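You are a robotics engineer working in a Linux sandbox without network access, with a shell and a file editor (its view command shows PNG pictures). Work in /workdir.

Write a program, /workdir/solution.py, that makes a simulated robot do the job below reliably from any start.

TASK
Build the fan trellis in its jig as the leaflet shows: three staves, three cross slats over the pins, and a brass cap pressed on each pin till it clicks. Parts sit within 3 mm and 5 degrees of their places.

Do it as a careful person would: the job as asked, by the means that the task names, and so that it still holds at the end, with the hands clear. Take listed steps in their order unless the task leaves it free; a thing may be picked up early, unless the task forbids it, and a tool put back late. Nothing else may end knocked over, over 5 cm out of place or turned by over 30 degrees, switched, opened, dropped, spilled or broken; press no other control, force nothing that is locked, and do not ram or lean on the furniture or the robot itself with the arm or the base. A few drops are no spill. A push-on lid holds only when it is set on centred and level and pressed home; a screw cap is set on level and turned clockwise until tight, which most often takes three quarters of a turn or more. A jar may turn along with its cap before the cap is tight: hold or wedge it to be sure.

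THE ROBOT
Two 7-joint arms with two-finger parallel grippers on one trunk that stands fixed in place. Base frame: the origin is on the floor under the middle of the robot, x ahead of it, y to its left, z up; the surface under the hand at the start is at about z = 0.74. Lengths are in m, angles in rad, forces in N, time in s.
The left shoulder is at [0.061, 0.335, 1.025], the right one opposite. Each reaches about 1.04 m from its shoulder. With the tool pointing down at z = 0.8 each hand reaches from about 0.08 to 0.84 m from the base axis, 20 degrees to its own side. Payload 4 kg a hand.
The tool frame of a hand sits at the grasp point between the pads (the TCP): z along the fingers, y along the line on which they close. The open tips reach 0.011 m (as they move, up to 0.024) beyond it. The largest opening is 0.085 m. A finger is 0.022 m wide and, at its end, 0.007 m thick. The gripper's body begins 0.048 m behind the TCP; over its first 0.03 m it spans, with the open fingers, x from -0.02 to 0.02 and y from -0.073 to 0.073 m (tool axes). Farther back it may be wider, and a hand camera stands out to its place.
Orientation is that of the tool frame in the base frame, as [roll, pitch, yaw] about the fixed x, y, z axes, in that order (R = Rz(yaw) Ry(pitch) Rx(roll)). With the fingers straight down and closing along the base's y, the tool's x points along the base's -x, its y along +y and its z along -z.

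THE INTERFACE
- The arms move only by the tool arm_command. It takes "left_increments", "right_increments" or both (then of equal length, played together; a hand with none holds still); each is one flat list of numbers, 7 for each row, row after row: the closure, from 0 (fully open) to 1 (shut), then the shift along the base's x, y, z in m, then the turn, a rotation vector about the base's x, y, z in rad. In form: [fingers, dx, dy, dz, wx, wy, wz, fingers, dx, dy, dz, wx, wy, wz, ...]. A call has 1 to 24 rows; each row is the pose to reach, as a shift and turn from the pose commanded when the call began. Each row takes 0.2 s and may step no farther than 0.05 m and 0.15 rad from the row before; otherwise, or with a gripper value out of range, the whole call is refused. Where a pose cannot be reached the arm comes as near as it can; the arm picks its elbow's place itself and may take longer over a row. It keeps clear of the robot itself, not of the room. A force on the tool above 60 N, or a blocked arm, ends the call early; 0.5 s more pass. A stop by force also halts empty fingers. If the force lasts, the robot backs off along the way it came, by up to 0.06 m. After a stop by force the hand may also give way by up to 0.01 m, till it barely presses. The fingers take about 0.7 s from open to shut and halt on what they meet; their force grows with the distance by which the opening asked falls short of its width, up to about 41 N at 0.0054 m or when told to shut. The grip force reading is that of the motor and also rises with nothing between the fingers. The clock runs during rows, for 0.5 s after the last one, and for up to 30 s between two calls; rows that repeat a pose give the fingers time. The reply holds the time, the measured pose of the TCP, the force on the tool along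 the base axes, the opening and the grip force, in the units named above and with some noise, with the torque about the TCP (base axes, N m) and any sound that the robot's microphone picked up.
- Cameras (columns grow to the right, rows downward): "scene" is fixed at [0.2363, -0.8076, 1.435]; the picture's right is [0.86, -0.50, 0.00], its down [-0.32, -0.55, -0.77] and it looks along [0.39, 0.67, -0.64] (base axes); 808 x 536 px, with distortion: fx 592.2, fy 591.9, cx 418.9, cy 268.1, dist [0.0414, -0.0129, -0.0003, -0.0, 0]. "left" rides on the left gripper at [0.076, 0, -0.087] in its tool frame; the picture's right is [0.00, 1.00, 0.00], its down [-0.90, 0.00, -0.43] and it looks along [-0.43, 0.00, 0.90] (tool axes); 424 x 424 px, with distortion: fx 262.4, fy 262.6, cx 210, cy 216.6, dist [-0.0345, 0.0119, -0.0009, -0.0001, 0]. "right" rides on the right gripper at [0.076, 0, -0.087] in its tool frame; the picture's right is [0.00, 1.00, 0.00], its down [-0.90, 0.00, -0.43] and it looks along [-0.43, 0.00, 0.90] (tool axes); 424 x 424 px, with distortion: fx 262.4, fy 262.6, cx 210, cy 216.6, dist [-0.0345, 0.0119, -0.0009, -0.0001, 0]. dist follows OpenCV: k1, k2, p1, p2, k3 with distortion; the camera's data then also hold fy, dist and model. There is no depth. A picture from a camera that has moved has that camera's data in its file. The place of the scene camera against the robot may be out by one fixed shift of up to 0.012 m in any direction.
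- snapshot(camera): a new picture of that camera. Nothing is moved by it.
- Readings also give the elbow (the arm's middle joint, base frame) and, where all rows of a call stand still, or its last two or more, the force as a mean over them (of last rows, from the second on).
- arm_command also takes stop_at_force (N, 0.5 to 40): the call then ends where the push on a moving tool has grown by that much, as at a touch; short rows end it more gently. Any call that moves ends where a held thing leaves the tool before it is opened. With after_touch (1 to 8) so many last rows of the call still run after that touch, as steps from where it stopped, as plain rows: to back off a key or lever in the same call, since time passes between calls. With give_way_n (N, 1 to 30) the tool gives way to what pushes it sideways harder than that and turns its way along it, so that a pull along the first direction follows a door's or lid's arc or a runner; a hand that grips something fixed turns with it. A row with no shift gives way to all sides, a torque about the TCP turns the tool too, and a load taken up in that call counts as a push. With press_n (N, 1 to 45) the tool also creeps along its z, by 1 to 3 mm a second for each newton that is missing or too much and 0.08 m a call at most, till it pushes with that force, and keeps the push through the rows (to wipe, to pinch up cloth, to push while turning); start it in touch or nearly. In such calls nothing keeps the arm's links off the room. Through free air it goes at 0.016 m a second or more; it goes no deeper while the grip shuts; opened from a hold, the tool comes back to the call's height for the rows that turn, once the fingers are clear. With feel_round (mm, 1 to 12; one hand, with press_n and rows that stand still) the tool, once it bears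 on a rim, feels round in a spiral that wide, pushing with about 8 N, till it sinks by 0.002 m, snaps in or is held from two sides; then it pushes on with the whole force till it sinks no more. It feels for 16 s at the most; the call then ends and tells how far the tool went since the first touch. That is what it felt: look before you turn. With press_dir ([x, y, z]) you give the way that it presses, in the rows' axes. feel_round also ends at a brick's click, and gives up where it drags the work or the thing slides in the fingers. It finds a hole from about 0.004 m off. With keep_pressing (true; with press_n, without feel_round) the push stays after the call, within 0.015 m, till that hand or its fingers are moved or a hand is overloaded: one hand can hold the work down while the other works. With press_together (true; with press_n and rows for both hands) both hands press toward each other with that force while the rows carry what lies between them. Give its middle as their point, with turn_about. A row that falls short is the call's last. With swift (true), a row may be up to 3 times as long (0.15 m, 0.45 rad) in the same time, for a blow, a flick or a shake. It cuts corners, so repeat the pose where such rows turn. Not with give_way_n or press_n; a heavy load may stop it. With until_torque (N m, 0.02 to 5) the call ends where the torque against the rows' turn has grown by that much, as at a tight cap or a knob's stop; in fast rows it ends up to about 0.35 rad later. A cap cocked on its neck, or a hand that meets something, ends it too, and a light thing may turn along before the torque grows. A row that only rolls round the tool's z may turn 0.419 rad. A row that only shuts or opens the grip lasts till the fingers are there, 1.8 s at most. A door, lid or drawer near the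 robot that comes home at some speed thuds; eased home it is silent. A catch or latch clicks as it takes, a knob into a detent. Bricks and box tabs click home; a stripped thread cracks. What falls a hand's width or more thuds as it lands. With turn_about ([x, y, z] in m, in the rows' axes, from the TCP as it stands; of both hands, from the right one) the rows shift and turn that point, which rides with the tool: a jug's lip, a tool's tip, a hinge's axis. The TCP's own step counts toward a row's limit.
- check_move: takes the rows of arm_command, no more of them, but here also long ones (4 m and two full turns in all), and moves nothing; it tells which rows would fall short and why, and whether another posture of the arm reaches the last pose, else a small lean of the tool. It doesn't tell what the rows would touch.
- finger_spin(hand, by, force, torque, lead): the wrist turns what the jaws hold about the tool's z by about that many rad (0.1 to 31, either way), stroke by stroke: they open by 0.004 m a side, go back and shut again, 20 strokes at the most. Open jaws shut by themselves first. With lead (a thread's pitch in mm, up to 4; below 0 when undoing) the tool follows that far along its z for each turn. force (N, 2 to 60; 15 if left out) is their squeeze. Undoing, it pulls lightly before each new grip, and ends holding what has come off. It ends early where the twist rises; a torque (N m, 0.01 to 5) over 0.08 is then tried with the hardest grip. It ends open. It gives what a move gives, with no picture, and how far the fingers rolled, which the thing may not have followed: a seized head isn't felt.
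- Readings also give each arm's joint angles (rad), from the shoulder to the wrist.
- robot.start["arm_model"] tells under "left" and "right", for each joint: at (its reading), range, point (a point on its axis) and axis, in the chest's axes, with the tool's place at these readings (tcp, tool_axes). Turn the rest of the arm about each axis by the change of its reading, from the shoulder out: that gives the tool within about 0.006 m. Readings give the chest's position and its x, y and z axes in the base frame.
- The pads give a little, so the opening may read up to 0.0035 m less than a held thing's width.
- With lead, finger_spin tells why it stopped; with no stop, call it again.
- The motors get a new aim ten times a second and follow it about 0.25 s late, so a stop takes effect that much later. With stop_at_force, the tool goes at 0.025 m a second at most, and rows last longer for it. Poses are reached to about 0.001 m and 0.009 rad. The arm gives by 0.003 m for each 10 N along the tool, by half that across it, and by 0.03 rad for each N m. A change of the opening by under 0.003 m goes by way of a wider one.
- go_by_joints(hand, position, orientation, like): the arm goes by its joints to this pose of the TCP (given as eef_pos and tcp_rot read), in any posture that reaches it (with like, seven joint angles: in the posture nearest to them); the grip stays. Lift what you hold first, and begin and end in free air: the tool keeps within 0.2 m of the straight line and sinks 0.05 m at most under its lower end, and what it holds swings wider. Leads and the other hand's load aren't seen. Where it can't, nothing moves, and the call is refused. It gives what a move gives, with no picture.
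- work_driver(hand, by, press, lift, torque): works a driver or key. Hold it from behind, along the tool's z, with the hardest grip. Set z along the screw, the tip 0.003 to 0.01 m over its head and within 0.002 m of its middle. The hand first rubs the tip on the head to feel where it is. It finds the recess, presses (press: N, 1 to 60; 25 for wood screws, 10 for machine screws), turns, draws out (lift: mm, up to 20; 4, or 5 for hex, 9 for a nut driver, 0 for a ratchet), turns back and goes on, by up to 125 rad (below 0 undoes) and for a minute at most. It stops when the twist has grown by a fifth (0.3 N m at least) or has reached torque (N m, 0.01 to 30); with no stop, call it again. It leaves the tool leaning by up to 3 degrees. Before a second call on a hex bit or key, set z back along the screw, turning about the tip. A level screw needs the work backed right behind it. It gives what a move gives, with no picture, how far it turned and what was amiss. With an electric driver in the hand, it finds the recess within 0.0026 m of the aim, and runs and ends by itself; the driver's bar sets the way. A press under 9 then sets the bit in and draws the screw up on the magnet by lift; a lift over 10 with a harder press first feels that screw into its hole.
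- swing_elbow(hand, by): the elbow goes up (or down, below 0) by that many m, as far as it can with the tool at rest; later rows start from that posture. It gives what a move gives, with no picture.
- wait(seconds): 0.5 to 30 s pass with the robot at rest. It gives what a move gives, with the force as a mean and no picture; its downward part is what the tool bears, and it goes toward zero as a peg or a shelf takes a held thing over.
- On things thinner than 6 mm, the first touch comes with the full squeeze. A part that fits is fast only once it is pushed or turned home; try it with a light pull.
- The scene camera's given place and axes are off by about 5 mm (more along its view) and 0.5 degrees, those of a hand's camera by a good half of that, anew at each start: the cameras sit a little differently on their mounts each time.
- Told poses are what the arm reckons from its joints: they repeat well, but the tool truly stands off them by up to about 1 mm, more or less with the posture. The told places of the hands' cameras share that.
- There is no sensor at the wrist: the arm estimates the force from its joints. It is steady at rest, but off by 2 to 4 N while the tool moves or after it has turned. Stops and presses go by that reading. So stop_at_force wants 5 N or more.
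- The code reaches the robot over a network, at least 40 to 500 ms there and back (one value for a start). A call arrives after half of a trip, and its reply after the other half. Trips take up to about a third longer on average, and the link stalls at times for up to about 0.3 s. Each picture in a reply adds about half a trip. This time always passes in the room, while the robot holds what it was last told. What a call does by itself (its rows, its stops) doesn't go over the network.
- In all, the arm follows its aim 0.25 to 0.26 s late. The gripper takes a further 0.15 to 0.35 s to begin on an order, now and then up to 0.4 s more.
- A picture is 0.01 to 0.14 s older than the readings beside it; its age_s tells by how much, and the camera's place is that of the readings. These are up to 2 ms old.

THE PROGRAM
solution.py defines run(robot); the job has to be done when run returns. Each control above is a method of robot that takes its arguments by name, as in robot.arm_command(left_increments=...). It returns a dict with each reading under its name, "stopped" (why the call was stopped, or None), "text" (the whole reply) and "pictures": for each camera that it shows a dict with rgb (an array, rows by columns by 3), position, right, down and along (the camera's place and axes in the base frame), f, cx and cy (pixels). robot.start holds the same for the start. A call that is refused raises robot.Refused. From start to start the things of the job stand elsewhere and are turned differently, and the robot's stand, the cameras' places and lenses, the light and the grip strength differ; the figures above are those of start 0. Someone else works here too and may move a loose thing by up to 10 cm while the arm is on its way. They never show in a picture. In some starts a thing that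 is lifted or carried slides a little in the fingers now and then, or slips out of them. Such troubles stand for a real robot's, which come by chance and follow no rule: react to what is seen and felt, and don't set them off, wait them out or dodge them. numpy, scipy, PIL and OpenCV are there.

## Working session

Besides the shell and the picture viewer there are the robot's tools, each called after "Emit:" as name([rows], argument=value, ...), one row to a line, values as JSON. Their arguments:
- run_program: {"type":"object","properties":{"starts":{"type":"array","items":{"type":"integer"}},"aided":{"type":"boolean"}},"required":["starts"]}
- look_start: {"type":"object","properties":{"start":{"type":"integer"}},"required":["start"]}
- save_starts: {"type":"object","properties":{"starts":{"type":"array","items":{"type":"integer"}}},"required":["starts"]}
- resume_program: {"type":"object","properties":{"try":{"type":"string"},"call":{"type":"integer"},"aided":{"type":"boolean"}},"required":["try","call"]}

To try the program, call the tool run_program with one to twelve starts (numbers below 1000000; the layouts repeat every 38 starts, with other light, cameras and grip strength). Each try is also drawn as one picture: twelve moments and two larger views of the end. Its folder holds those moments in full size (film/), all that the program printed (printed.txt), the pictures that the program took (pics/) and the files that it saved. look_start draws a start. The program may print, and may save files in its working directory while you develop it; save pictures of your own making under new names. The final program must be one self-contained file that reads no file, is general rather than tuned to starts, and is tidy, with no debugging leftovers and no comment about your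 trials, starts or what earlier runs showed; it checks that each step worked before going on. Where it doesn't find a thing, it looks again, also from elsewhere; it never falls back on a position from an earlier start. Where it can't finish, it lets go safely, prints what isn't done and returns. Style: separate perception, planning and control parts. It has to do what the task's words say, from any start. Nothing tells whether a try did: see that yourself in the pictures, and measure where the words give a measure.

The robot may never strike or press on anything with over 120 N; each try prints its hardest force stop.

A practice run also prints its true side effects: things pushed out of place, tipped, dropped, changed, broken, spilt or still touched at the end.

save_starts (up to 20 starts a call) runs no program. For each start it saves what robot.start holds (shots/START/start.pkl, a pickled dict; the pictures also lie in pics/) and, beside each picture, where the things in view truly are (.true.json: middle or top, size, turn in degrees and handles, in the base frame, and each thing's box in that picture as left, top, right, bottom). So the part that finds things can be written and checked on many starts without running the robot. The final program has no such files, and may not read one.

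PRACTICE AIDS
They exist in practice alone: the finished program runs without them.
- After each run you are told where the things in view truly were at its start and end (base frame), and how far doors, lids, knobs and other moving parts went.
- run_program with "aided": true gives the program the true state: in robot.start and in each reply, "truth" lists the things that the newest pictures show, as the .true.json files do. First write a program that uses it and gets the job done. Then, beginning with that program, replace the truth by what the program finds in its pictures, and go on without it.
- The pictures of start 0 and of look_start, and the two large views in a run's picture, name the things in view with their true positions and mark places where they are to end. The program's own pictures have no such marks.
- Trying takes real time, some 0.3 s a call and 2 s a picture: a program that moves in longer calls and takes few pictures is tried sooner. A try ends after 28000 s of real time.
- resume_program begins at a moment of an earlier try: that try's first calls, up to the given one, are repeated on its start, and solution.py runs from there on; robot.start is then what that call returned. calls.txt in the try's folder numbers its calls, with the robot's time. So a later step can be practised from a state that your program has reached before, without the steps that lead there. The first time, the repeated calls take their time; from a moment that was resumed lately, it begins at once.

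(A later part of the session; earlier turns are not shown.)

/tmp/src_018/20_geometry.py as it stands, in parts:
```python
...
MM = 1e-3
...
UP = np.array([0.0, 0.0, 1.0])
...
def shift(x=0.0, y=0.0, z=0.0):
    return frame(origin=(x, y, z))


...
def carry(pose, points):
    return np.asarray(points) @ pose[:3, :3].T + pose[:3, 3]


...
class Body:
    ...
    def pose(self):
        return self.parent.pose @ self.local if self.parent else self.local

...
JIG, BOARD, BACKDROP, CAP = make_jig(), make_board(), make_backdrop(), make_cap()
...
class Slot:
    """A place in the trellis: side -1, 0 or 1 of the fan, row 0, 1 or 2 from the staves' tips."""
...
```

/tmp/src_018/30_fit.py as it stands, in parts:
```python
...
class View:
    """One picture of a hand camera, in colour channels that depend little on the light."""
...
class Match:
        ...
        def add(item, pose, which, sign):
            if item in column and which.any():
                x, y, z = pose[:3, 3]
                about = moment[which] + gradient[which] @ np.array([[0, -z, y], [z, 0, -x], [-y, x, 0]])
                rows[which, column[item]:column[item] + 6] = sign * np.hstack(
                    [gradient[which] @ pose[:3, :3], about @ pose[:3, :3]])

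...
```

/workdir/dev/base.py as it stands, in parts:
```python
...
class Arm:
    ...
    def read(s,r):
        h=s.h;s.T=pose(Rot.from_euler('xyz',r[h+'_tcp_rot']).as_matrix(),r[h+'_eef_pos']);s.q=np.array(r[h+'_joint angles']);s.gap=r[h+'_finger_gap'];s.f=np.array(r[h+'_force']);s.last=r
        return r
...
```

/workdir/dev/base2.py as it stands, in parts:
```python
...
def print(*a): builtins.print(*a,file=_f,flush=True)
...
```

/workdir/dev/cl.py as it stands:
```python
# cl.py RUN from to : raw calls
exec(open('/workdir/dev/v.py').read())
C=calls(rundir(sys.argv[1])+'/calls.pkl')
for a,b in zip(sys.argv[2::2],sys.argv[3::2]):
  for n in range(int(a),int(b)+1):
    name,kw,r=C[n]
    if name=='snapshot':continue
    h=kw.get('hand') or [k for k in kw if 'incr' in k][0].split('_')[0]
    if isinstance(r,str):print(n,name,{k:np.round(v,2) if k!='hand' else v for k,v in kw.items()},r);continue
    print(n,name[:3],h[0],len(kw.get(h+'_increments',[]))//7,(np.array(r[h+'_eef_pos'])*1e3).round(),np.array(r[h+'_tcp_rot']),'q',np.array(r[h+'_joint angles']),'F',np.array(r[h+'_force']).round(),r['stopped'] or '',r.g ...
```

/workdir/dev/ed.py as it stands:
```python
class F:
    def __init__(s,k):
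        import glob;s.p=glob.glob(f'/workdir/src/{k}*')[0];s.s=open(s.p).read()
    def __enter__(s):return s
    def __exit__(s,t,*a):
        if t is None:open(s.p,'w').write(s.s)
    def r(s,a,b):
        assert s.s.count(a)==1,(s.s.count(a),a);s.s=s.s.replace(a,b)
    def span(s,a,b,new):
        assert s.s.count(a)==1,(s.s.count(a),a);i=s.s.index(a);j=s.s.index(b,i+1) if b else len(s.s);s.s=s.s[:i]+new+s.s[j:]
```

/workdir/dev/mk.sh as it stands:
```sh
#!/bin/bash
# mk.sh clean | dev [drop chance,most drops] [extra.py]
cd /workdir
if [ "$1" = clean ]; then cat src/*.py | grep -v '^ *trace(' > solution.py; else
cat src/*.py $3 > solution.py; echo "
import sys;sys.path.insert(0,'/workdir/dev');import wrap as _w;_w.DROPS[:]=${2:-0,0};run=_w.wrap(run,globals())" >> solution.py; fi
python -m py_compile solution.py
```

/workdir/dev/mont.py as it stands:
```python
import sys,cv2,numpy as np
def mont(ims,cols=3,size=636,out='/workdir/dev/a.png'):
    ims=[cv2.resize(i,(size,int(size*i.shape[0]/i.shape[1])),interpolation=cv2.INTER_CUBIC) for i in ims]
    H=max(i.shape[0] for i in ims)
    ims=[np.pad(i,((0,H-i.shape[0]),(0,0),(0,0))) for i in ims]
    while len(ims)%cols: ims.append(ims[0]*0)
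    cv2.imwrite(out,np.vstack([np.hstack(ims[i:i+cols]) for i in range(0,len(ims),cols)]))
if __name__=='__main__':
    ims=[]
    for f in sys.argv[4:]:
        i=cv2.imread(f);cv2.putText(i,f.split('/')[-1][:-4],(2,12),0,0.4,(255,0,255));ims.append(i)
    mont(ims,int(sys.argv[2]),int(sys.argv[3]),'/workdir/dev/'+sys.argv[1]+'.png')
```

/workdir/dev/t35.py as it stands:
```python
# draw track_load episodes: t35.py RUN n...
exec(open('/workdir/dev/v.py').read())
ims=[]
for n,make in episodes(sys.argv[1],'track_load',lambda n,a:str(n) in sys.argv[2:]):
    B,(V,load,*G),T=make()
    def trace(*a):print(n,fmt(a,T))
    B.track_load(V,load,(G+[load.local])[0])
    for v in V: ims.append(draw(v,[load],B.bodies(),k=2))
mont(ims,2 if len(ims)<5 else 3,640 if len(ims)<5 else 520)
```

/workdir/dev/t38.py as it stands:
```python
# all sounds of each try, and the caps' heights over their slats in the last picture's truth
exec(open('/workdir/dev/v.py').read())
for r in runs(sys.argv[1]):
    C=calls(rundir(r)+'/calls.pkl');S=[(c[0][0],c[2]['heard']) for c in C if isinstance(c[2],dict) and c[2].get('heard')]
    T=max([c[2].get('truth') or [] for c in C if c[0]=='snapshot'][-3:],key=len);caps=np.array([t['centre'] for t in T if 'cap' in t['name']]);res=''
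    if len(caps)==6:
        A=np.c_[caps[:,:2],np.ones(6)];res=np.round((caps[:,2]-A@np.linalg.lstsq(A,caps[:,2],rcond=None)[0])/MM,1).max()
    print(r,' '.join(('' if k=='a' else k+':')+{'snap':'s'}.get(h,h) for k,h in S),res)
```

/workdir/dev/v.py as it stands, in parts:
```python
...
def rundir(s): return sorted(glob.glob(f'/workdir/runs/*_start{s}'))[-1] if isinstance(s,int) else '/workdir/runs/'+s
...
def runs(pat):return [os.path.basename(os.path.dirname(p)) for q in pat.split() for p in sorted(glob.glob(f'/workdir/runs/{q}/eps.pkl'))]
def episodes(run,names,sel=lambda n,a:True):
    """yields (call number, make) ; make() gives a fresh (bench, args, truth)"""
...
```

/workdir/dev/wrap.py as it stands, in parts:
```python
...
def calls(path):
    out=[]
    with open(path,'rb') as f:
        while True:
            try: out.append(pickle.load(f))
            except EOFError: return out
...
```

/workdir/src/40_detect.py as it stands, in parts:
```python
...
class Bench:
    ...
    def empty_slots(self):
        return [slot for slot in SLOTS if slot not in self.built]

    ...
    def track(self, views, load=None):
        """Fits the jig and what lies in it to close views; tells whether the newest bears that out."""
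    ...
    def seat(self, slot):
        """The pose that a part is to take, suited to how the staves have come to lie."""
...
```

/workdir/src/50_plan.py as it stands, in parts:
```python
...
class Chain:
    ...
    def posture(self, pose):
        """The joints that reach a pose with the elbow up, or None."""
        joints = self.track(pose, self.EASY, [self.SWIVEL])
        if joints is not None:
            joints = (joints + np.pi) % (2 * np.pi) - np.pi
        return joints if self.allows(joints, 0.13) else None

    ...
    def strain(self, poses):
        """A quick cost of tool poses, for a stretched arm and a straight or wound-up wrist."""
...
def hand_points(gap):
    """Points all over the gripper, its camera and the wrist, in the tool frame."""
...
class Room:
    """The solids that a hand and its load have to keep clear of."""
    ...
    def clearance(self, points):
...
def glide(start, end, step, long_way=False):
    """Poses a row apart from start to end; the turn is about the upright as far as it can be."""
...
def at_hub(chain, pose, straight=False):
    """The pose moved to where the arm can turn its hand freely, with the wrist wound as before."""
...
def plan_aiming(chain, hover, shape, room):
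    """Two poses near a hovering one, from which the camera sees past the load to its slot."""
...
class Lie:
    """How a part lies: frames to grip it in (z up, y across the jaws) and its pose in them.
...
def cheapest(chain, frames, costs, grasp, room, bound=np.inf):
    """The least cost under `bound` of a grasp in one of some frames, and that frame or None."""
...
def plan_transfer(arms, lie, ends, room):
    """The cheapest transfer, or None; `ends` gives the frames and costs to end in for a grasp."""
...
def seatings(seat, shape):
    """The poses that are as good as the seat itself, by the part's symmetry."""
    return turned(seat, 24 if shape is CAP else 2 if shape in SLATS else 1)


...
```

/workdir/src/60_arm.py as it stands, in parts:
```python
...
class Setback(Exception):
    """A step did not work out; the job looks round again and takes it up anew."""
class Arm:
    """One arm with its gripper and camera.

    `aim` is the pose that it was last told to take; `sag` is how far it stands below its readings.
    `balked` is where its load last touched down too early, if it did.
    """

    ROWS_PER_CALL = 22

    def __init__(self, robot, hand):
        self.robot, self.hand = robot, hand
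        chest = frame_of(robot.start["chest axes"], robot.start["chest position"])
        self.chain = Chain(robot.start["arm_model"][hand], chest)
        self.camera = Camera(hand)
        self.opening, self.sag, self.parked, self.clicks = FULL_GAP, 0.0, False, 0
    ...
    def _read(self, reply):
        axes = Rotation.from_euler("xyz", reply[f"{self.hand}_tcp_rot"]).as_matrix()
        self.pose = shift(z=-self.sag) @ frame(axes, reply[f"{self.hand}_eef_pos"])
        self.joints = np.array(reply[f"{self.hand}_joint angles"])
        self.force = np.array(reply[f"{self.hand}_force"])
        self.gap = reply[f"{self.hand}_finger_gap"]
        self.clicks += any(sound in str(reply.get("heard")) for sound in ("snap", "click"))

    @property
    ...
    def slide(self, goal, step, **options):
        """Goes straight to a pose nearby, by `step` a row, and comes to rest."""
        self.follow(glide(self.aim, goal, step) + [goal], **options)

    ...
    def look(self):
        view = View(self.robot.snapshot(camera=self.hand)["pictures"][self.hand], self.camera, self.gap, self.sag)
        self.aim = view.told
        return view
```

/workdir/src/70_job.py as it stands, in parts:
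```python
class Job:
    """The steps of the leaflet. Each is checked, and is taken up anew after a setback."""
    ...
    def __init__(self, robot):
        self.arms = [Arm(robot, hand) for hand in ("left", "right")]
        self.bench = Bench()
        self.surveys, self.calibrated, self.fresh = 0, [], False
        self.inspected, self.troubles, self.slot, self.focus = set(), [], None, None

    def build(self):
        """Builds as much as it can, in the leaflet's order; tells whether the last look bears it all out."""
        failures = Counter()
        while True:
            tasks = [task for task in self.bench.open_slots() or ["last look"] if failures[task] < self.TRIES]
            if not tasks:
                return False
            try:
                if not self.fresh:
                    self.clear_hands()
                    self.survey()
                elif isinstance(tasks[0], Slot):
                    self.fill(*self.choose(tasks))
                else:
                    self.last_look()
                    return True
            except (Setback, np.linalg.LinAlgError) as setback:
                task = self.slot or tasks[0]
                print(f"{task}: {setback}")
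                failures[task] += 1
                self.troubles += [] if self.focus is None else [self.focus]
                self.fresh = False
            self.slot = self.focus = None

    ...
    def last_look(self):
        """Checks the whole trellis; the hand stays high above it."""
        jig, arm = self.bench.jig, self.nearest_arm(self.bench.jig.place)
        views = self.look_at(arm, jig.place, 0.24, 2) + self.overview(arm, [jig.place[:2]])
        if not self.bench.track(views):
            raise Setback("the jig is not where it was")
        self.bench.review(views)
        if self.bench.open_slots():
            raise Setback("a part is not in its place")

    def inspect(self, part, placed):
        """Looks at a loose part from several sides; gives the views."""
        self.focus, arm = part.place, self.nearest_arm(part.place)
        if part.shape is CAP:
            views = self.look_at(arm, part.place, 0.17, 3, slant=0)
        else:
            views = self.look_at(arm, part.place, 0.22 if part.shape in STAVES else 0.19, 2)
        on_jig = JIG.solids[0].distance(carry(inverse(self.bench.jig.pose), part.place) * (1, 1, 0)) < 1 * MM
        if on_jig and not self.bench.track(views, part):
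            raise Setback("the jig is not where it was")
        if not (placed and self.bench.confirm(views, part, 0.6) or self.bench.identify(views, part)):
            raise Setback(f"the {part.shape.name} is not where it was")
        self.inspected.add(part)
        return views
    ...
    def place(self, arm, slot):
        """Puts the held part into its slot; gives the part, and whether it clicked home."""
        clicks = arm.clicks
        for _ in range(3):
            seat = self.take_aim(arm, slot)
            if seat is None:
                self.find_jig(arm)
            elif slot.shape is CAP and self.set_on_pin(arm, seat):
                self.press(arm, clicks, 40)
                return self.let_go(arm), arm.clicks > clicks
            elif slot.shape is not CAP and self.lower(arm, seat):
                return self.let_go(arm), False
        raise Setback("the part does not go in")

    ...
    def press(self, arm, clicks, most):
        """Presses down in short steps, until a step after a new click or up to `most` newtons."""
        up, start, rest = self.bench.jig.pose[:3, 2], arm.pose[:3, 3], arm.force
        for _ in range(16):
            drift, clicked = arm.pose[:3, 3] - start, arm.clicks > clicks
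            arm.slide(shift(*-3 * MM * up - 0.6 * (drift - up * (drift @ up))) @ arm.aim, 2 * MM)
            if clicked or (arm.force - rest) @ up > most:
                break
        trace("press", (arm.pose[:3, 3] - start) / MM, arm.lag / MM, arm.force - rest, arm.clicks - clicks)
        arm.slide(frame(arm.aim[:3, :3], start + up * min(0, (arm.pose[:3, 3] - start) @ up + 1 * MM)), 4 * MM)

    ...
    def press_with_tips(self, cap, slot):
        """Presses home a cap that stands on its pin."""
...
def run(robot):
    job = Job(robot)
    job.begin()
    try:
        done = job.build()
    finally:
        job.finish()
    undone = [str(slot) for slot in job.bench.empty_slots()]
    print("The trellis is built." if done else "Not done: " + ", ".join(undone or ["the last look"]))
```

```bash
cd /workdir; python - <<'E'
exec(open('/workdir/dev/ed.py').read())
with F('60') as f:
    f.r('''    `balked` is where its load last touched down too early, if it did.
''','''    `balked` is where its load last touched down too early, if it did.
    `clicks` counts the caps heard to snap home during its calls, less those heard to pop loose.
''')
    f.r('''        self.clicks += any(sound in str(reply.get("heard")) for sound in ("snap", "click"))
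''','''        self._listen(reply)

    def _listen(self, reply):
        heard = str(reply.get("heard"))
        self.clicks += heard.count("snap") + heard.count("click") - heard.count("pop")
''')
    f.r('''        view = View(self.robot.snapshot(camera=self.hand)["pictures"][self.hand], self.camera, self.gap, self.sag)
''','''        reply = self.robot.snapshot(camera=self.hand)
        self._listen(reply)
        view = View(reply["pictures"][self.hand], self.camera, self.gap, self.sag)
''')
with F('70') as f:
    f.r("self.surveys, self.calibrated, self.fresh = 0, [], False","self.surveys, self.calibrated, self.fresh, self.pressed_again = 0, [], False, set()")
    f.r('''            raise Setback("a part is not in its place")
''','''            raise Setback("a part is not in its place")

    def unclicked(self):
        """How many of the caps on the pins are not known by their sound to be home."""
        return sum(slot.shape is CAP for slot in self.bench.built) - sum(arm.clicks for arm in self.arms)

    def press_again(self):
        """While some cap is not home, presses one more of them; tells whether it did."""
        slots = [slot for slot in self.bench.built if slot.shape is CAP and slot not in self.pressed_again]
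        if not slots or self.unclicked() <= 0:
            return False
        self.press_with_tips(self.bench.built[slots[-1]], slots[-1])
        self.pressed_again.add(slots[-1])
        return True
''')
    f.r('''                    self.last_look()
                    return True
''','''                    self.last_look()
                    if not self.press_again():
                        return True
''')
    f.r('''        """Presses down in short steps, until a step after a new click or up to `most` newtons."""
''','''        """Presses down in short steps, until a step after a new click or up to `most` newtons.

        It then eases off to a light push, since the slightest pull pops a cap loose.
        """
''')
    f.r("start + up * min(0, (arm.pose[:3, 3] - start) @ up + 1 * MM)), 4 * MM)","start + up * ((arm.pose[:3, 3] - start) @ up - 2.5 * MM)), 4 * MM)")
    f.r('''        clicks = arm.clicks
        self.press(arm, clicks, 45)
        if arm.clicks == clicks:
            print(f"{slot}: pressed hard, but no click was heard")
''','''        self.press(arm, arm.clicks, 45)
''')
    f.span('''    undone = [str(slot)''',None,'''    undone = [str(slot) for slot in job.bench.empty_slots()]
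    undone += ["the last look"] if not (done or undone) else []
    undone += [f"the click of {job.unclicked()} of the caps"] if job.unclicked() > 0 else []
    print("Not done: " + ", ".join(undone) if undone else "The trellis is built, and all six caps have clicked home.")
''')
E
dev/mk.sh dev; grep -B12 -A3 "finds no way" runs/021_start139/log.txt | cut -c1-150; python dev/cl.py 021_start139 362 373 | cut -c1-200; grep -B4 -A6 WIGG runs/020_start133/log.txt | cut -c1-150;  grep -A5 'press.* 0$' runs/020_start133/log.txt | cut -c1-150
```

```text
[339 643s] pin 0.63 0.0643 [0.5 0.2 0.1]
[345 650s] entered [0.4 -0.5 -0.3]
[348 654s] grip 14.5 [0.2 -0.2 0.2]
[352 660s] press [0.5 0.2 -1.6] [1.3 0.4 10.6] [-2.3 -4.0 13.4] 1
[355 664s] BUILT right cap of the medium slat
[361 677s] accept cap 0.68 0.58 84.4 <cap e[0.6 0.3 1.8] t2/0>
[361 677s] plan 4.50 right 2.69 26 0.028 [-12.6 0.0 19.6]
[364 686s] accept cap 0.67 0.63 68 <cap e[0.7 0.3 2.0] t2/0>
[366 690s] down [0.4 -0.6 0.1]
[367 692s] grip 14.7 [0.6 -0.8 0.3]
[369 698s] JOINTS
[370 705s] JOINTS
[370 705s] SAY right cap of the long slat: the right arm finds no way to its goal
[372 710s] set down [-0.5 -0.1 1.0]
[377 721s] JOINTS
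[391 742s] JOINTS
362 arm r 22 [ 516. -293.  836.] [ 3.14 -0.29  0.53] q [-0.2   0.52 -0.24  2.04 -0.06  0.34  0.59] F [ 3. -2.  2.]   
363 arm r 12 [ 513. -301.  803.] [-3.14 -0.46  1.57] q [-0.7   0.9  -0.76  1.76  0.17  0.72  1.59] F [ 3. -2.  0.]   
365 arm r 1 [ 513. -301.  804.] [-3.14 -0.46  1.57] q [-0.7   0.9  -0.76  1.76  0.17  0.72  1.59] F [ 3. -2.  1.]   
366 arm r 8 [ 514. -301.  767.] [-3.14 -0.45  1.57] q [-0.67  0.96 -0.71  1.77  0.2   0.65  1.59] F [ 4. -2.  0.]   
367 arm r 1 [ 514. -301.  767.] [-3.14 -0.45  1.57] q [-0.67  0.96 -0.71  1.77  0.2   0.65  1.59] F [ 4. -2.  2.]   
368 arm r 13 [ 501. -250.  930.] [-3.14  0.    1.69] q [-0.24  0.53 -0.64  1.66  0.35  1.07  1.19] F [ 3. -1.  1.]   
369 go_ r 0 [ 500. -250.  929.] [-3.14  0.    1.69] q [ 0.16  0.45 -0.03  1.68  0.02  1.02  1.5 ] F [ 1. -0.  0.]   
370 go_ r 0 [ 500. -250.  929.] [-3.14  0.   -0.57] q [ 0.19  0.44  0.03  1.69 -0.02  1.01 -0.73] F [ 5. -2.  1.]   
371 arm r 10 [ 535. -225.  812.] [ 3.14 -0.46 -1.04] q [ 0.85  0.77  0.55  1.8   0.15  0.62 -1.61] F [ 2. -0.  2.]   
372 arm r 10 [ 534. -225.  776.] [ 3.14 -0.46 -1.04] q [ 0.85  0.84  0.53  1.81  0.13  0.54 -1.63] F [ 0. -1.  5.]   
373 arm r 1 [ 534. -225.  775.] [ 3.14 -0.46 -1.04] q [ 0.84  0.84  0.53  1.81  0.13  0.54 -1.63] F [ 2. -1.  2.]   
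[129 294s] track 0.77 0.77 0.82 311 <jig e[0.4 0.5 0.3] t1/0>
[131 297s] track 0.78 0.80 0.83 544 <jig e[0.4 0.9 0.5] t1/0>
[131 297s] load 0.71 748 [-0.2 -0.0 -1.0 0.0 -1.1 -0.1] <long e[0.7 0.5 1.6] t1/0>
[137 308s] lowered [0.8 1.2 7.9]
[138 312s] WIGGLED [1.0 1.4 7.7]
[139 316s] WIGGLED [1.0 1.5 7.7]
[142 325s] track 0.77 0.77 0.76 324 <jig e[0.6 0.7 0.4] t0/0>
[144 328s] track 0.80 0.83 0.84 526 <jig e[0.4 1.2 0.4] t1/0>
[144 328s] load 0.48 528 [2.0 -0.1 -1.9 0.1 -8.5 -0.0] <long e[0.5 0.7 2.4] t9/8>
[148 336s] lowered [0.6 0.4 1.8]
[154 346s] track 0.81 0.80 0.86 618 <jig e[0.4 1.4 0.2] t0/0>
[154 346s] accept long slat 0.81 0.82 503 <long e[0.7 0.8 0.4] t0/0>
[368 803s] press [0.9 0.8 -3.5] [3.6 0.9 29.0] [-7.4 -11.7 41.1] 0
[378 827s] track 0.82 0.82 0.82 559 <jig e[0.2 -0.5 -0.3] t0/0>
[378 827s] accept cap 0.70 0.79 83.9 <cap e[-1.0 0.0 0.4] t2/0>
[378 827s] sits [-0.8 -0.5 1.7] [0.7 2.0 102.2]
[389 851s] press [1.0 -0.5 -5.5] [2.3 -1.2 9.5] [-2.1 -0.1 16.8] 1
[391 854s] BUILT right cap of the medium slat
```

```bash
cd /workdir; python dev/cl.py 020_start133 128 149 | cut -c1-200; dev/lg 020_start133 60 128 140 | grep -E "sits|plan|accept long|BUILT|grip"; grep -n -A12 "def make_slat" src/20_geometry.py; grep -n "PIN\b.*=\|PIN_XS =" src/20_geometry.py; python dev/t35.py 020_start133 131 144
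```

```text
128 arm r 8 [510.   3. 854.] [-3.14 -0.01  2.93] q [ 0.29  0.88 -0.67  1.33  0.55  1.13  1.91] F [-0.  2. -0.]   
130 arm r 6 [519.  42. 844.] [-3.14 -0.01  2.93] q [ 0.38  0.95 -0.65  1.2   0.56  1.18  1.9 ] F [-1.  0. -1.]   
132 arm r 4 [519.  41. 817.] [-3.14 -0.02  2.93] q [ 0.38  0.99 -0.64  1.21  0.56  1.14  1.9 ] F [-0.  2. -1.]   
133 arm r 2 [519.  41. 818.] [-3.14 -0.02  2.93] q [ 0.38  0.99 -0.64  1.21  0.56  1.14  1.9 ] F [-1.  2. -0.]   
134 arm r 2 [520.  42. 818.] [-3.14 -0.04  2.92] q [ 0.37  1.   -0.64  1.19  0.56  1.15  1.9 ] F [0. 1. 0.]   
135 arm r 2 [520.  41. 818.] [-3.14 -0.03  2.93] q [ 0.37  0.99 -0.64  1.2   0.56  1.14  1.91] F [-0.  1.  0.]   
136 arm r 2 [520.  42. 818.] [ 3.14 -0.04  2.93] q [ 0.36  1.   -0.65  1.2   0.56  1.14  1.91] F [-0.  0.  1.]   
137 arm r 12 [520.  43. 799.] [-3.14 -0.02  2.93] q [ 0.38  1.01 -0.63  1.22  0.58  1.1   1.89] F [-1. -2. 12.]   
138 arm r 15 [520.  43. 799.] [-3.14 -0.02  2.94] q [ 0.38  1.02 -0.63  1.21  0.58  1.1   1.9 ] F [-1. -2. 14.]   
139 arm r 15 [520.  43. 799.] [-3.14 -0.02  2.94] q [ 0.38  1.02 -0.63  1.21  0.57  1.1   1.9 ] F [-2. -0. 12.]   
140 arm r 22 [545.   6. 851.] [-3.14  0.    0.58] q [ 0.56  0.84 -0.09  1.21  0.07  1.09 -0.07] F [0. 2. 4.]   
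141 arm r 9 [554.  -6. 853.] [-3.14  0.01 -0.21] q [ 0.62  0.84  0.1   1.2  -0.09  1.11 -0.72] F [-0.  2.  4.]   
143 arm r 6 [562.  32. 844.] [ 3.14  0.01 -0.21] q [ 0.67  0.92  0.1   1.07 -0.1   1.17 -0.77] F [0. 1. 3.]   
145 arm r 4 [560.  33. 816.] [ 3.13 -0.16 -0.21] q [ 0.78  0.88  0.18  1.27 -0.01  0.9  -0.88] F [0. 1. 4.]   
146 arm r 2 [560.  33. 816.] [ 3.13 -0.16 -0.21] q [ 0.78  0.88  0.18  1.27 -0.01  0.9  -0.88] F [0. 1. 4.]   
147 arm r 2 [560.  34. 816.] [-3.14 -0.16 -0.21] q [ 0.78  0.88  0.18  1.28 -0.02  0.89 -0.87] F [0. 1. 3.]   
148 arm r 12 [561.  34. 792.] [-3.14 -0.15 -0.21] q [ 0.77  0.92  0.17  1.28 -0.03  0.85 -0.87] F [0. 1. 5.]   
149 arm r 1 [561.  34. 790.] [ 3.14 -0.16 -0.21] q [ 0.78  0.92  0.18  1.29 -0.02  0.84 -0.88] F [1. 1. 1.]   
[68 164s] sits [-0.6 0.0 -0.6] [0.3 0.1 0.2]
[68 164s] BUILT notched stave
[72 172s] plan 0.10 left 0 0 0.028 [0.0 0.0 19.6]
[77 184s] grip 14 [0.9 -0.1 0.1]
[90 210s] sits [0.5 0.1 0.8] [0.5 0.3 0.0]
[90 210s] BUILT left pinned stave
[94 218s] plan 0.20 left 0 0 0.028 [0.0 0.0 19.6]
[99 230s] grip 14 [0.3 0.4 -0.7]
[116 262s] sits [-0.5 -0.2 0.3] [-0.4 0.2 -0.1]
[116 262s] BUILT right pinned stave
[121 275s] accept long slat 0.93 0.95 433 <long e[-0.4 0.4 0.7] t1/0>
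[121 275s] plan 2.06 right 0.73 0 0.032 [22.0 0.0 16.0]
[123 279s] accept long slat 0.93 0.91 501 <long e[-0.3 0.4 0.9] t1/0>
[126 286s] grip 17.9 [0.2 -0.3 0.6]
233:def make_slat(row):
234-    hole = pin_place(1, row)[1] / MM
235-    outline = [(sx * (hole + x), sy * y) for x, y in ((14.2, 9), (16.9, 7.9), (18, 5.2))
236-               for sx in (-1, 1) for sy in (-1, 1)]
237-    rims = [(closed(lathe([(4, z)], x, 16)), HOLLOW) for x in (-hole, hole) for z in (-4, 4)]
238-    name = ("short", "medium", "long")[row] + " slat"
239-    return Shape(name, [Solid(prism(outline, (-4, 4)), PINE)], rims)
240-
241-
242-def make_cap():
243-    profile = [(7.1, -7.5), (7.1, 4.5), (5, 6.2), (2.5, 7.2), (0.5, 7.5)]
244-    return Shape("cap", [Solid(lathe(profile), BRASS)], [(closed(lathe([(4, -7.5)])), HOLLOW)], 1.5 * MM)
245-
187:PIN_XS = (-40, 40, 120)
263:PIN = Shape("pin", [make_pin(0)], spacing=1 * MM)
131 load 0.71 748 [-0.2 -0.0 -1.0 0.0 -1.1 -0.1] <long e[0.7 0.5 1.6] t1/0>
144 load 0.48 528 [2.0 -0.1 -1.9 0.1 -8.5 -0.0] <long e[0.5 0.7 2.4] t9/8>
```

View /workdir/dev/a.png

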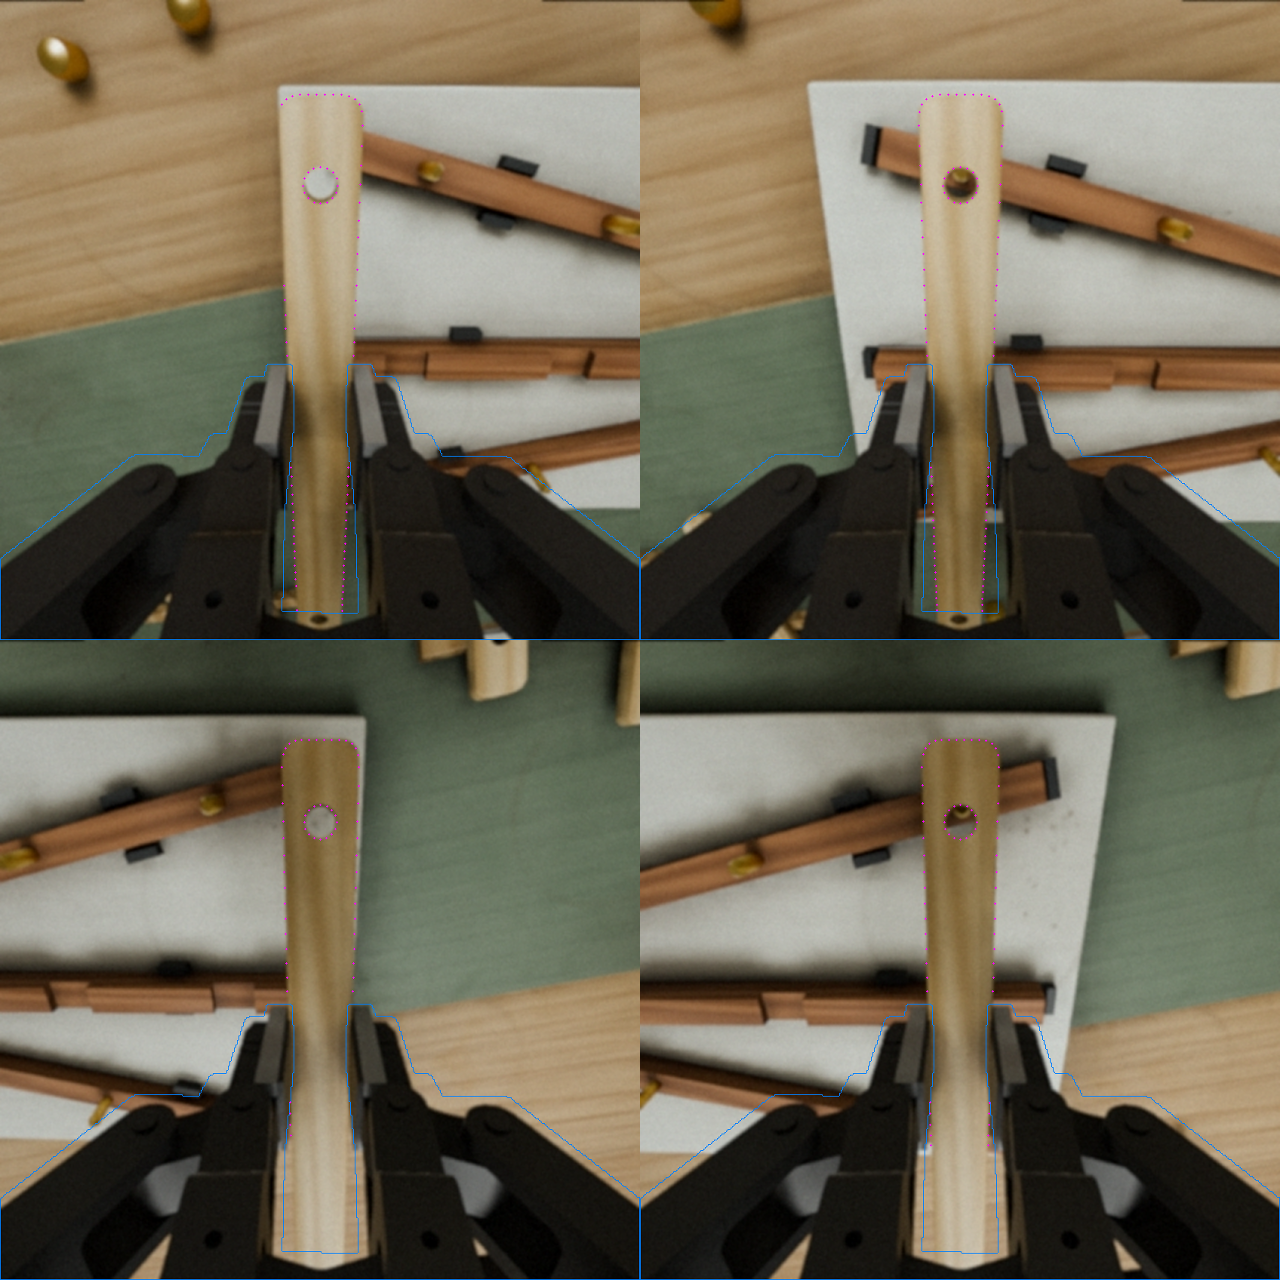

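```bash
cd /workdir; cat > dev/t39.py <<'E'
exec(open('/workdir/dev/v.py').read())
r='021_start139';C=calls(rundir(r)+'/calls.pkl')
class R: start=C[0][2]
arms=[Arm(R,h) for h in('left','right')]
for n,make in episodes(r,'confirm',lambda n,a:n==364):
    B,(V,part,*_),T=make();slot=Slot(CAP,-1,2);print(slot)
    lie=Lie(part);seats=seatings(B.seat(slot),CAP);t=plan_transfer(arms,lie,lambda g:(seats,0),Room(B,part));print(t.cost,t.arm.hand)
    B.loose.remove(part);room=Room(B);ch=t.arm.chain
    _,end=cheapest(ch,seats,0,t.grasp,room);h=37*MM-carry(slot.local,CAP.corners)[:,2].min()
    hover=shift(z=h)@end@t.grasp.tool;print(hover[:3,3],ch.posture(hover))
    for p in plan_aiming(ch,hover,CAP,room):
        print(p[:3,3],ch.posture(p),ch.strain(p),room.clearance(carry(p,hand_points(.01))))
    p=plan_aiming(ch,hover,CAP,room)[0];hub=at_hub(ch,p,True);q=ch.posture(hub);print(ch.limits.T)
    for x in glide(hub,p,.025)[::2]:
        q=ch.track(x,q);print(x[:3,3],q,round(room.clearance(carry(x,hand_points(.01))),3))
E
python dev/t39.py
```

```text
right cap of the long slat
4.496852666129745 right
[0.4  0.22 0.83] [ 1.18  0.83  0.    1.46  0.59  0.64 -1.32]
[0.37 0.23 0.84] [ 1.24  0.81  0.    1.44  0.58  0.7  -1.35] 0.06232599034103502 -0.01763992498259434
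[0.39 0.24 0.83] [ 1.2   0.86  0.    1.38  0.57  0.69 -1.3 ] 0.058160496827515784 0.004663918051669519
[[-3.05 -2.2  -3.05  0.03 -3.05  0.15 -3.05]
 [ 3.05  2.2   3.05  2.53  3.05  2.04  3.05]]
[ 0.49 -0.23  0.93] [ 0.23  0.43 -0.01  1.71  0.02  0.98 -0.79] 0.012
[ 0.48 -0.18  0.92] [ 0.35  0.43 -0.03  1.75  0.08  0.91 -0.87] 0.012
[ 0.47 -0.14  0.91] [ 0.47  0.44 -0.04  1.78  0.13  0.86 -0.95] 0.012
[ 0.46 -0.09  0.9 ] [ 0.59  0.46 -0.05  1.78  0.19  0.81 -1.04] 0.012
[ 0.44 -0.04  0.89] [ 0.7   0.49 -0.05  1.77  0.26  0.78 -1.12] 0.012
[0.43 0.   0.88] [ 0.82  0.53 -0.04  1.75  0.32  0.75 -1.19] 0.012
[0.42 0.05 0.87] [ 0.92  0.58 -0.03  1.71  0.38  0.73 -1.25] 0.012
[0.41 0.09 0.87] [ 1.02  0.63 -0.02  1.66  0.43  0.72 -1.29] 0.012
[0.39 0.14 0.86] [ 1.1   0.68 -0.01  1.59  0.48  0.71 -1.32] 0.012
[0.38 0.18 0.85] [ 1.18  0.74  0.    1.52  0.53  0.7  -1.34] 0.005
[0.37 0.23 0.84] [ 1.24  0.81  0.01  1.44  0.57  0.69 -1.34] -0.018
```

```bash
cd /workdir; python - <<'E'
exec(open('/workdir/dev/ed.py').read())
with F('50') as f:
    f.r('''        options = [shift(*scale * (side * aside * across - back * ahead) + higher * UP) @ hover
                   for scale in (1, 0.7, 0.4) for side in (1, -1)]
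''','''        options = [shift(*max(scale, 0.4) * side * aside * across - scale * back * ahead + higher * UP) @ hover
                   for scale in (1, 0.7, 0.4, 0) for side in (1, -1)]
''')
    f.r("hand_points(0.02))) > 0), options[-1]))","hand_points(0.02))) > 0), shift(z=higher) @ hover))")
E
python dev/t39.py | head -5; dev/mk.sh dev; python dev/cl.py 021_start143 355 366 | cut -c1-100; grep -E "BUILT|press" runs/021_start143/log.txt | tail -4;  grep -E "BUILT|press" runs/020_start128/log.txt | tail -6
```

```text
right cap of the long slat
4.496852666129745 right
[0.4  0.22 0.83] [ 1.18  0.83  0.    1.46  0.59  0.64 -1.32]
[0.4  0.2  0.84] [ 1.15  0.78  0.    1.51  0.59  0.63 -1.29] 0.05212853046289216 0.012
[0.39 0.24 0.83] [ 1.2   0.86  0.    1.38  0.57  0.69 -1.3 ] 0.058160496827515784 0.004663918051669519
355 arm r 5 [612.  76. 816.] [-3.14 -0.33  0.77] q [ 0.38  0.95 -0.47  1.26  0.51  0.7  -0.17] F [2.
356 arm r 1 [612.  76. 816.] [-3.14 -0.33  0.77] q [ 0.38  0.95 -0.47  1.26  0.51  0.7  -0.17] F [1.
357 arm r 4 [611.  76. 811.] [-3.14 -0.33  0.77] q [ 0.38  0.96 -0.46  1.27  0.51  0.69 -0.18] F [ 0
358 arm r 1 [611.  76. 811.] [-3.14 -0.33  0.77] q [ 0.38  0.96 -0.46  1.27  0.51  0.69 -0.18] F [ 1
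359 arm r 3 [611.  76. 811.] [-3.14 -0.33  0.77] q [ 0.38  0.96 -0.46  1.27  0.51  0.69 -0.18] F [-1
360 arm r 3 [612.  76. 810.] [ 3.14 -0.33  0.77] q [ 0.38  0.96 -0.46  1.28  0.52  0.68 -0.18] F [-1
361 arm r 3 [612.  76. 809.] [-3.14 -0.33  0.77] q [ 0.38  0.96 -0.46  1.28  0.52  0.67 -0.18] F [-2
362 arm r 3 [612.  76. 809.] [ 3.14 -0.34  0.77] q [ 0.38  0.96 -0.46  1.29  0.52  0.67 -0.19] F [-2
363 arm r 4 [611.  76. 809.] [ 3.14 -0.33  0.77] q [ 0.38  0.96 -0.46  1.27  0.51  0.68 -0.18] F [2.
364 arm r 1 [611.  76. 810.] [ 3.14 -0.33  0.77] q [ 0.38  0.96 -0.46  1.27  0.51  0.68 -0.18] F [0.
365 arm r 5 [611.  76. 847.] [ 3.14 -0.33  0.77] q [ 0.37  0.91 -0.48  1.25  0.48  0.76 -0.16] F [0.
366 arm r 14 [ 362. -268.  827.] [3.14 0.15 0.7 ] q [-0.1   0.52 -0.49  2.13  0.43  0.74  0.01] F [ 
[396 781s] press [1.0 -1.0 -3.4] [1.5 -1.3 8.7] [-2.1 -1.0 14.2] 1
[399 785s] BUILT right cap of the medium slat
[431 849s] press [0.4 0.5 -3.0] [1.6 1.3 9.0] [-1.2 -2.2 13.3] 1
[434 853s] BUILT right cap of the long slat
[320 534s] press [0.3 0.7 -1.2] [1.2 1.0 10.3] [-2.4 -1.8 15.1] 1
[323 539s] BUILT right cap of the short slat
[354 586s] press [0.4 0.6 -4.2] [1.8 2.1 15.2] [-0.5 0.0 21.8] 1
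[357 591s] BUILT right cap of the medium slat
[401 669s] press [0.4 -0.1 -1.4] [0.7 -0.5 8.2] [-3.3 -2.3 13.9] 1
[404 673s] BUILT right cap of the long slat
```

```bash
cd /workdir; cat > dev/x_pop.py <<'E'

_press, _place, _n = Job.press, Job.place, [0]
def press(self, arm, clicks, most):
    _press(self, arm, clicks, most)
    if arm.load:
        _n[0] += 1
        if _n[0] in (1, 3, 5):
            arm.slide(shift(z=7 * MM) @ arm.aim, 2 * MM)
def place(self, arm, slot):
    part, clicked = _place(self, arm, slot)
    return part, clicked or slot.shape is CAP and _n[0] == 3
Job.press, Job.place = press, place
E
dev/mk.sh dev 0,0 dev/x_pop.py
```

```text
(no output)
```

Emit:
run_program(starts=[151,140,136], aided=true)

```text
start 151: the program ran to its end; ended at 990 s after 457 calls; force stops 0; side effects: none; picture: runs/022_start151/film.png
truly, at the start (base frame, m): white trellis jig middle [0.698, 0.107, 0.759], turned -96.0 degrees; pinned stave middle [0.71, 0.315, 0.764], turned 0.0 degrees; pinned stave middle [0.692, 0.518, 0.763], turned -149.0 degrees; notched stave middle [0.71, 0.375, 0.757], turned 0.0 degrees; short cross slat middle [0.753, -0.14, 0.761], turned -90.0 degrees; medium cross slat middle [0.753, -0.195, 0.761], turned -90.0 degrees; long cross slat middle [0.753, -0.25, 0.761], turned -90.0 degrees; brass dome cap middle [0.506, -0.07, 0.747], turned -152.0 degrees; brass dome cap middle [0.487, -0.221, 0.747], turned 18.0 degrees; brass dome cap middle [0.711, -0.34, 0.747], turned 107.0 degrees; brass dome cap middle [0.654, -0.318, 0.756], turned 44.0 degrees; brass dome cap middle [0.65, -0.356, 0.747], turned -64.0 degrees; brass dome cap middle [0.655, -0.106, 0.756], turned -44.0 degrees; trellis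 kit board middle [0.71, 0.09, 0.748], turned -90.0 degrees
truly, at the end (base frame, m): white trellis jig middle [0.699, 0.107, 0.759], turned -96.0 degrees; pinned stave middle [0.755, 0.103, 0.776], turned -82.0 degrees; pinned stave middle [0.643, 0.116, 0.776], turned -110.0 degrees; notched stave middle [0.698, 0.105, 0.769], turned -96.0 degrees; short cross slat middle [0.703, 0.149, 0.777], turned -96.0 degrees; medium cross slat middle [0.695, 0.071, 0.777], turned -96.0 degrees; long cross slat middle [0.687, -0.006, 0.777], turned -96.0 degrees; brass dome cap middle [0.76, 0.064, 0.789], turned -159.0 degrees; brass dome cap middle [0.657, 0.154, 0.789], turned 47.0 degrees; brass dome cap middle [0.63, 0.079, 0.789], turned 26.0 degrees; brass dome cap middle [0.771, -0.016, 0.789], turned 37.0 degrees; brass dome cap middle [0.602, 0.004, 0.789], turned -46.0 degrees; brass dome cap middle [0.749, 0.143, 0.789], turned -40.0 degrees; trellis kit board middle [0.71, 0.09, 0.748], turned -90.0 degrees
[230] left cap of the medium slat: the cap is not where it was
[457] The trellis is built, and all six caps have clicked home.

start 140: the program ran to its end; ended at 810 s after 438 calls; force stops 0; side effects: none; picture: runs/022_start140/film.png
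truly, at the start (base frame, m): white trellis jig middle [0.532, 0.14, 0.758], turned 167.0 degrees; pinned stave middle [0.71, 0.365, 0.764], turned 0.0 degrees; pinned stave middle [0.578, 0.414, 0.764], turned 5.0 degrees; notched stave middle [0.696, 0.562, 0.757], turned 13.0 degrees; short cross slat middle [0.753, -0.09, 0.761], turned -90.0 degrees; medium cross slat middle [0.753, -0.145, 0.761], turned -90.0 degrees; long cross slat middle [0.753, -0.2, 0.761], turned -90.0 degrees; brass dome cap middle [0.471, -0.217, 0.747], turned 94.0 degrees; brass dome cap middle [0.603, -0.147, 0.756], turned 119.0 degrees; brass dome cap middle [0.649, -0.076, 0.756], turned 172.0 degrees; brass dome cap middle [0.841, -0.1, 0.756], turned -91.0 degrees; brass dome cap middle [0.847, 0.01, 0.756], turned -81.0 degrees; brass dome cap middle [0.603, -0.254, 0.756], turned 121.0 degrees; trellis kit board middle [0.71, 0.14, 0.748], turned -90.0 degrees
truly, at the end (base frame, m): white trellis jig middle [0.532, 0.141, 0.758], turned 167.0 degrees; pinned stave middle [0.545, 0.195, 0.776], turned 153.0 degrees; pinned stave middle [0.521, 0.085, 0.775], turned -179.0 degrees; notched stave middle [0.529, 0.141, 0.769], turned 167.0 degrees; short cross slat middle [0.57, 0.131, 0.778], turned -13.0 degrees; medium cross slat middle [0.495, 0.149, 0.775], turned -13.0 degrees; long cross slat middle [0.419, 0.166, 0.771], turned -13.0 degrees; brass dome cap middle [0.4, 0.083, 0.782], turned 120.0 degrees; brass dome cap middle [0.48, 0.085, 0.786], turned 154.0 degrees; brass dome cap middle [0.56, 0.086, 0.789], turned -170.0 degrees; brass dome cap middle [0.509, 0.213, 0.787], turned -45.0 degrees; brass dome cap middle [0.58, 0.177, 0.79], turned -32.0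 degrees; brass dome cap middle [0.438, 0.25, 0.784], turned 170.0 degrees; trellis kit board middle [0.71, 0.14, 0.748], turned -90.0 degrees
[302] right cap of the short slat: the cap has been moved
[438] The trellis is built, and all six caps have clicked home.

start 136: the program ran to its end; ended at 1315 s after 631 calls; force stops 0; side effects: none; picture: runs/022_start136/film.png
truly, at the start (base frame, m): white trellis jig middle [0.495, -0.071, 0.758], turned 8.0 degrees; pinned stave middle [0.609, 0.188, 0.764], turned -160.0 degrees; pinned stave middle [0.66, 0.285, 0.764], turned 0.0 degrees; notched stave middle [0.677, 0.327, 0.757], turned -5.0 degrees; short cross slat middle [0.703, -0.29, 0.761], turned -90.0 degrees; medium cross slat middle [0.703, -0.345, 0.761], turned -90.0 degrees; long cross slat middle [0.703, -0.4, 0.761], turned -90.0 degrees; brass dome cap middle [0.448, -0.442, 0.747], turned 162.0 degrees; brass dome cap middle [0.793, -0.213, 0.756], turned -111.0 degrees; brass dome cap middle [0.603, -0.275, 0.756], turned -41.0 degrees; brass dome cap middle [0.389, -0.243, 0.747], turned 107.0 degrees; brass dome cap middle [0.399, -0.286, 0.747], turned 48.0 degrees; brass dome cap middle [0.473, -0.363, 0.747], turned 175.0 degrees; trellis kit board middle [0.66, -0.06, 0.748], turned -90.0 degrees
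truly, at the end (base frame, m): white trellis jig middle [0.494, -0.071, 0.758], turned 8.0 degrees; pinned stave middle [0.482, -0.015, 0.775], turned 22.0 degrees; pinned stave middle [0.498, -0.126, 0.776], turned -6.0 degrees; notched stave middle [0.495, -0.071, 0.769], turned 8.0 degrees; short cross slat middle [0.451, -0.077, 0.775], turned 8.0 degrees; medium cross slat middle [0.528, -0.065, 0.778], turned -171.0 degrees; long cross slat middle [0.605, -0.053, 0.782], turned 9.0 degrees; brass dome cap middle [0.617, -0.138, 0.794], turned 73.0 degrees; brass dome cap middle [0.592, 0.031, 0.793], turned -167.0 degrees; brass dome cap middle [0.518, 0.0, 0.79], turned 7.0 degrees; brass dome cap middle [0.444, -0.031, 0.786], turned 108.0 degrees; brass dome cap middle [0.458, -0.123, 0.787], turned 49.0 degrees; brass dome cap middle [0.537, -0.13, 0.79], turned -162.0 degrees; trellis kit board middle [0.66, -0.06, 0.748], turned -90.0 degrees
[309] left cap of the long slat: the right arm was stopped: stopped in row 13 (right hand): the held thing left the tool; the commanded pose is now the measured one
[464] right cap of the long slat: the right arm was stopped: stopped in row 19 (right hand): the held thing left the tool; the commanded pose is now the measured one
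[506] right cap of the long slat: the right arm was stopped: stopped in row 8 (right hand): the held thing left the tool; the commanded pose is now the measured one
[549] right cap of the long slat: the right arm was stopped: stopped in row 8 (right hand): the held thing left the tool; the commanded pose is now the measured one
[631] The trellis is built, and all six caps have clicked home.
```

```bash
cd /workdir; python dev/t38.py '022_*'; dev/chk 022; dev/lg 022_start136 440 600 130 | grep -E "SAY|plan|grip|down|accept"
```

```text
022_start136 s s s s s thud s 0.3
022_start140 s s s s s s 0.3
022_start151 s s s s s pop s s 0.0
022_start136 clicks: 111111  1 HEARD thud 1 SHORT 1 review 3 set down 
022_start140 clicks: 111111 
022_start151 clicks: 1111111  1 HEARD pop 2 review 
[443 930s] grip 14.5 [-0.2 -0.2 0.1]
[457 954s] accept cap 0.75 0.80 64 <cap e[-0.2 -0.0 0.7] t1/0>
[457 954s] plan 0.47 right 0 0 0.028 [0.0 0.0 19.1]
[460 962s] accept cap 0.73 0.67 88.2 <cap e[-0.3 -0.1 1.0] t1/0>
[462 967s] down [-0.1 -0.1 0.3]
[463 968s] grip 14.8 [0.0 -0.2 0.4]
[464 973s] SAY right cap of the long slat: the right arm was stopped: stopped in row 19 (right hand): the held thing left the tool
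[500 1043s] accept cap 0.79 0.77 88.8 <cap e[0.0 -0.1 1.2] t90/90>
[500 1043s] plan 14.5 right 7.84 9.00 0.021 [10.5 0.0 18.8]
[502 1048s] accept cap 0.78 0.68 91.4 <cap e[0.0 -0.0 1.2] t91/90>
[504 1053s] down [0.8 0.3 -0.1]
[505 1054s] grip 14.5 [1.0 0.3 1.0]
[506 1056s] SAY right cap of the long slat: the right arm was stopped: stopped in row 8 (right hand): the held thing left the tool
[542 1129s] accept cap 0.83 0.78 88.8 <cap e[-0.4 -0.2 1.4] t90/90>
[542 1129s] plan 2.25 right 1.36 18 0.028 [9.2 0.0 18.9]
[544 1135s] accept cap 0.80 0.69 94.2 <cap e[-0.3 -0.2 1.2] t90/90>
[546 1139s] down [-0.5 0.1 0.3]
[547 1141s] grip 14.8 [1.1 0.3 0.8]
[549 1148s] SAY right cap of the long slat: the right arm was stopped: stopped in row 8 (right hand): the held thing left the tool
[583 1214s] accept cap 0.81 0.71 69.7 <cap e[0.1 -0.1 0.9] t89/90>
[583 1214s] plan 2.09 right 1.36 18 0.028 [9.1 0.0 18.8]
[586 1226s] accept cap 0.75 0.61 94 <cap e[-0.0 -0.1 1.5] t88/90>
[588 1230s] down [0.5 0.1 0.3]
[589 1232s] grip 14.5 [0.7 0.2 0.7]
[593 1246s] set down [0.2 0.3 3.4]
```

```bash
cd /workdir; sed -i 's/It then eases off to a light push, since the slightest pull pops a cap loose./It then eases off to a light push, so as not to pull the cap loose again./' src/70_job.py; dev/mk.sh dev; grep HEARD runs/022_start136/log.txt; python dev/cl.py 022_start136 547 550 | cut -c1-120; cat > dev/t40.py <<'E'
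# heights at which loads are carried, and at which they slipped
exec(open('/workdir/dev/v.py').read())
H=[];S=[]
for r in runs(sys.argv[1]):
    C=calls(rundir(r)+'/calls.pkl');last=C[0][2]
    for n,(name,kw,rep) in enumerate(C):
        if name=='arm_command' and isinstance(rep,dict):
            k=[k for k in kw if 'incre' in k][0];h=k.split('_')[0];R=np.reshape(kw[k],(-1,7))
            if R[0,0]==1 and .01<last[h+'_finger_gap']<.02 and np.abs(R[:,1:3]).max()>.06:
                z=last[h+'_eef_pos'][2]+R[:,3];H+=list(z)
            if rep['stopped'] and 'left the tool' in rep['stopped']:S.append((r[:3]+r[9:],n,round(rep[h+'_eef_pos'][2],2)))
        if isinstance(rep,dict) and name!='snapshot':last=rep
print(np.histogram(H,[0,.82,.85,.88,.91,2])[0]/len(H),len(H));print(S)
E
python dev/t40.py '018_* 020_* 021_* 022_*'
```

```text
[549 1148s] HEARD thud
547 arm r 1 [ 623. -227.  775.] [-3.14  0.31 -2.03] q [ 0.06  0.84  0.05  1.58 -0.54  0.64 -1.64] F [0. 1. 2.]   
548 arm r 22 [ 500. -250.  930.] [-3.14 -0.01 -0.73] q [ 0.17  0.44 -0.01  1.69  0.01  1.01 -0.92] F [-2.  3. -0.]   
549 arm r 22 [ 501. -250.  930.] [ 3.14 -0.01  0.1 ] q [ 0.04  0.45 -0.21  1.68  0.11  1.01 -0.18] F [-2.  4.  0.] stopp
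550 arm r 12 [ 400. -570.  919.] [3.14 0.   0.  ] q [-0.66  0.4  -0.06  1.8   0.03  0.95  0.59] F [-2.  5. -1.]   
[0.09 0.71 0.18 0.   0.01] 11354
[('018120', 77, 0.83), ('018120', 276, 0.84), ('018123', 52, 0.84), ('018154', 99, 0.85), ('018154', 541, 0.84), ('020130', 57, 0.81), ('020130', 496, 0.84), ('020136', 52, 0.85), ('020138', 122, 0.85), ('021142', 197, 0.85), ('022136', 309, 0.84), ('022136', 464, 0.85), ('022136', 506, 0.86), ('022136', 549, 0.93)]
```

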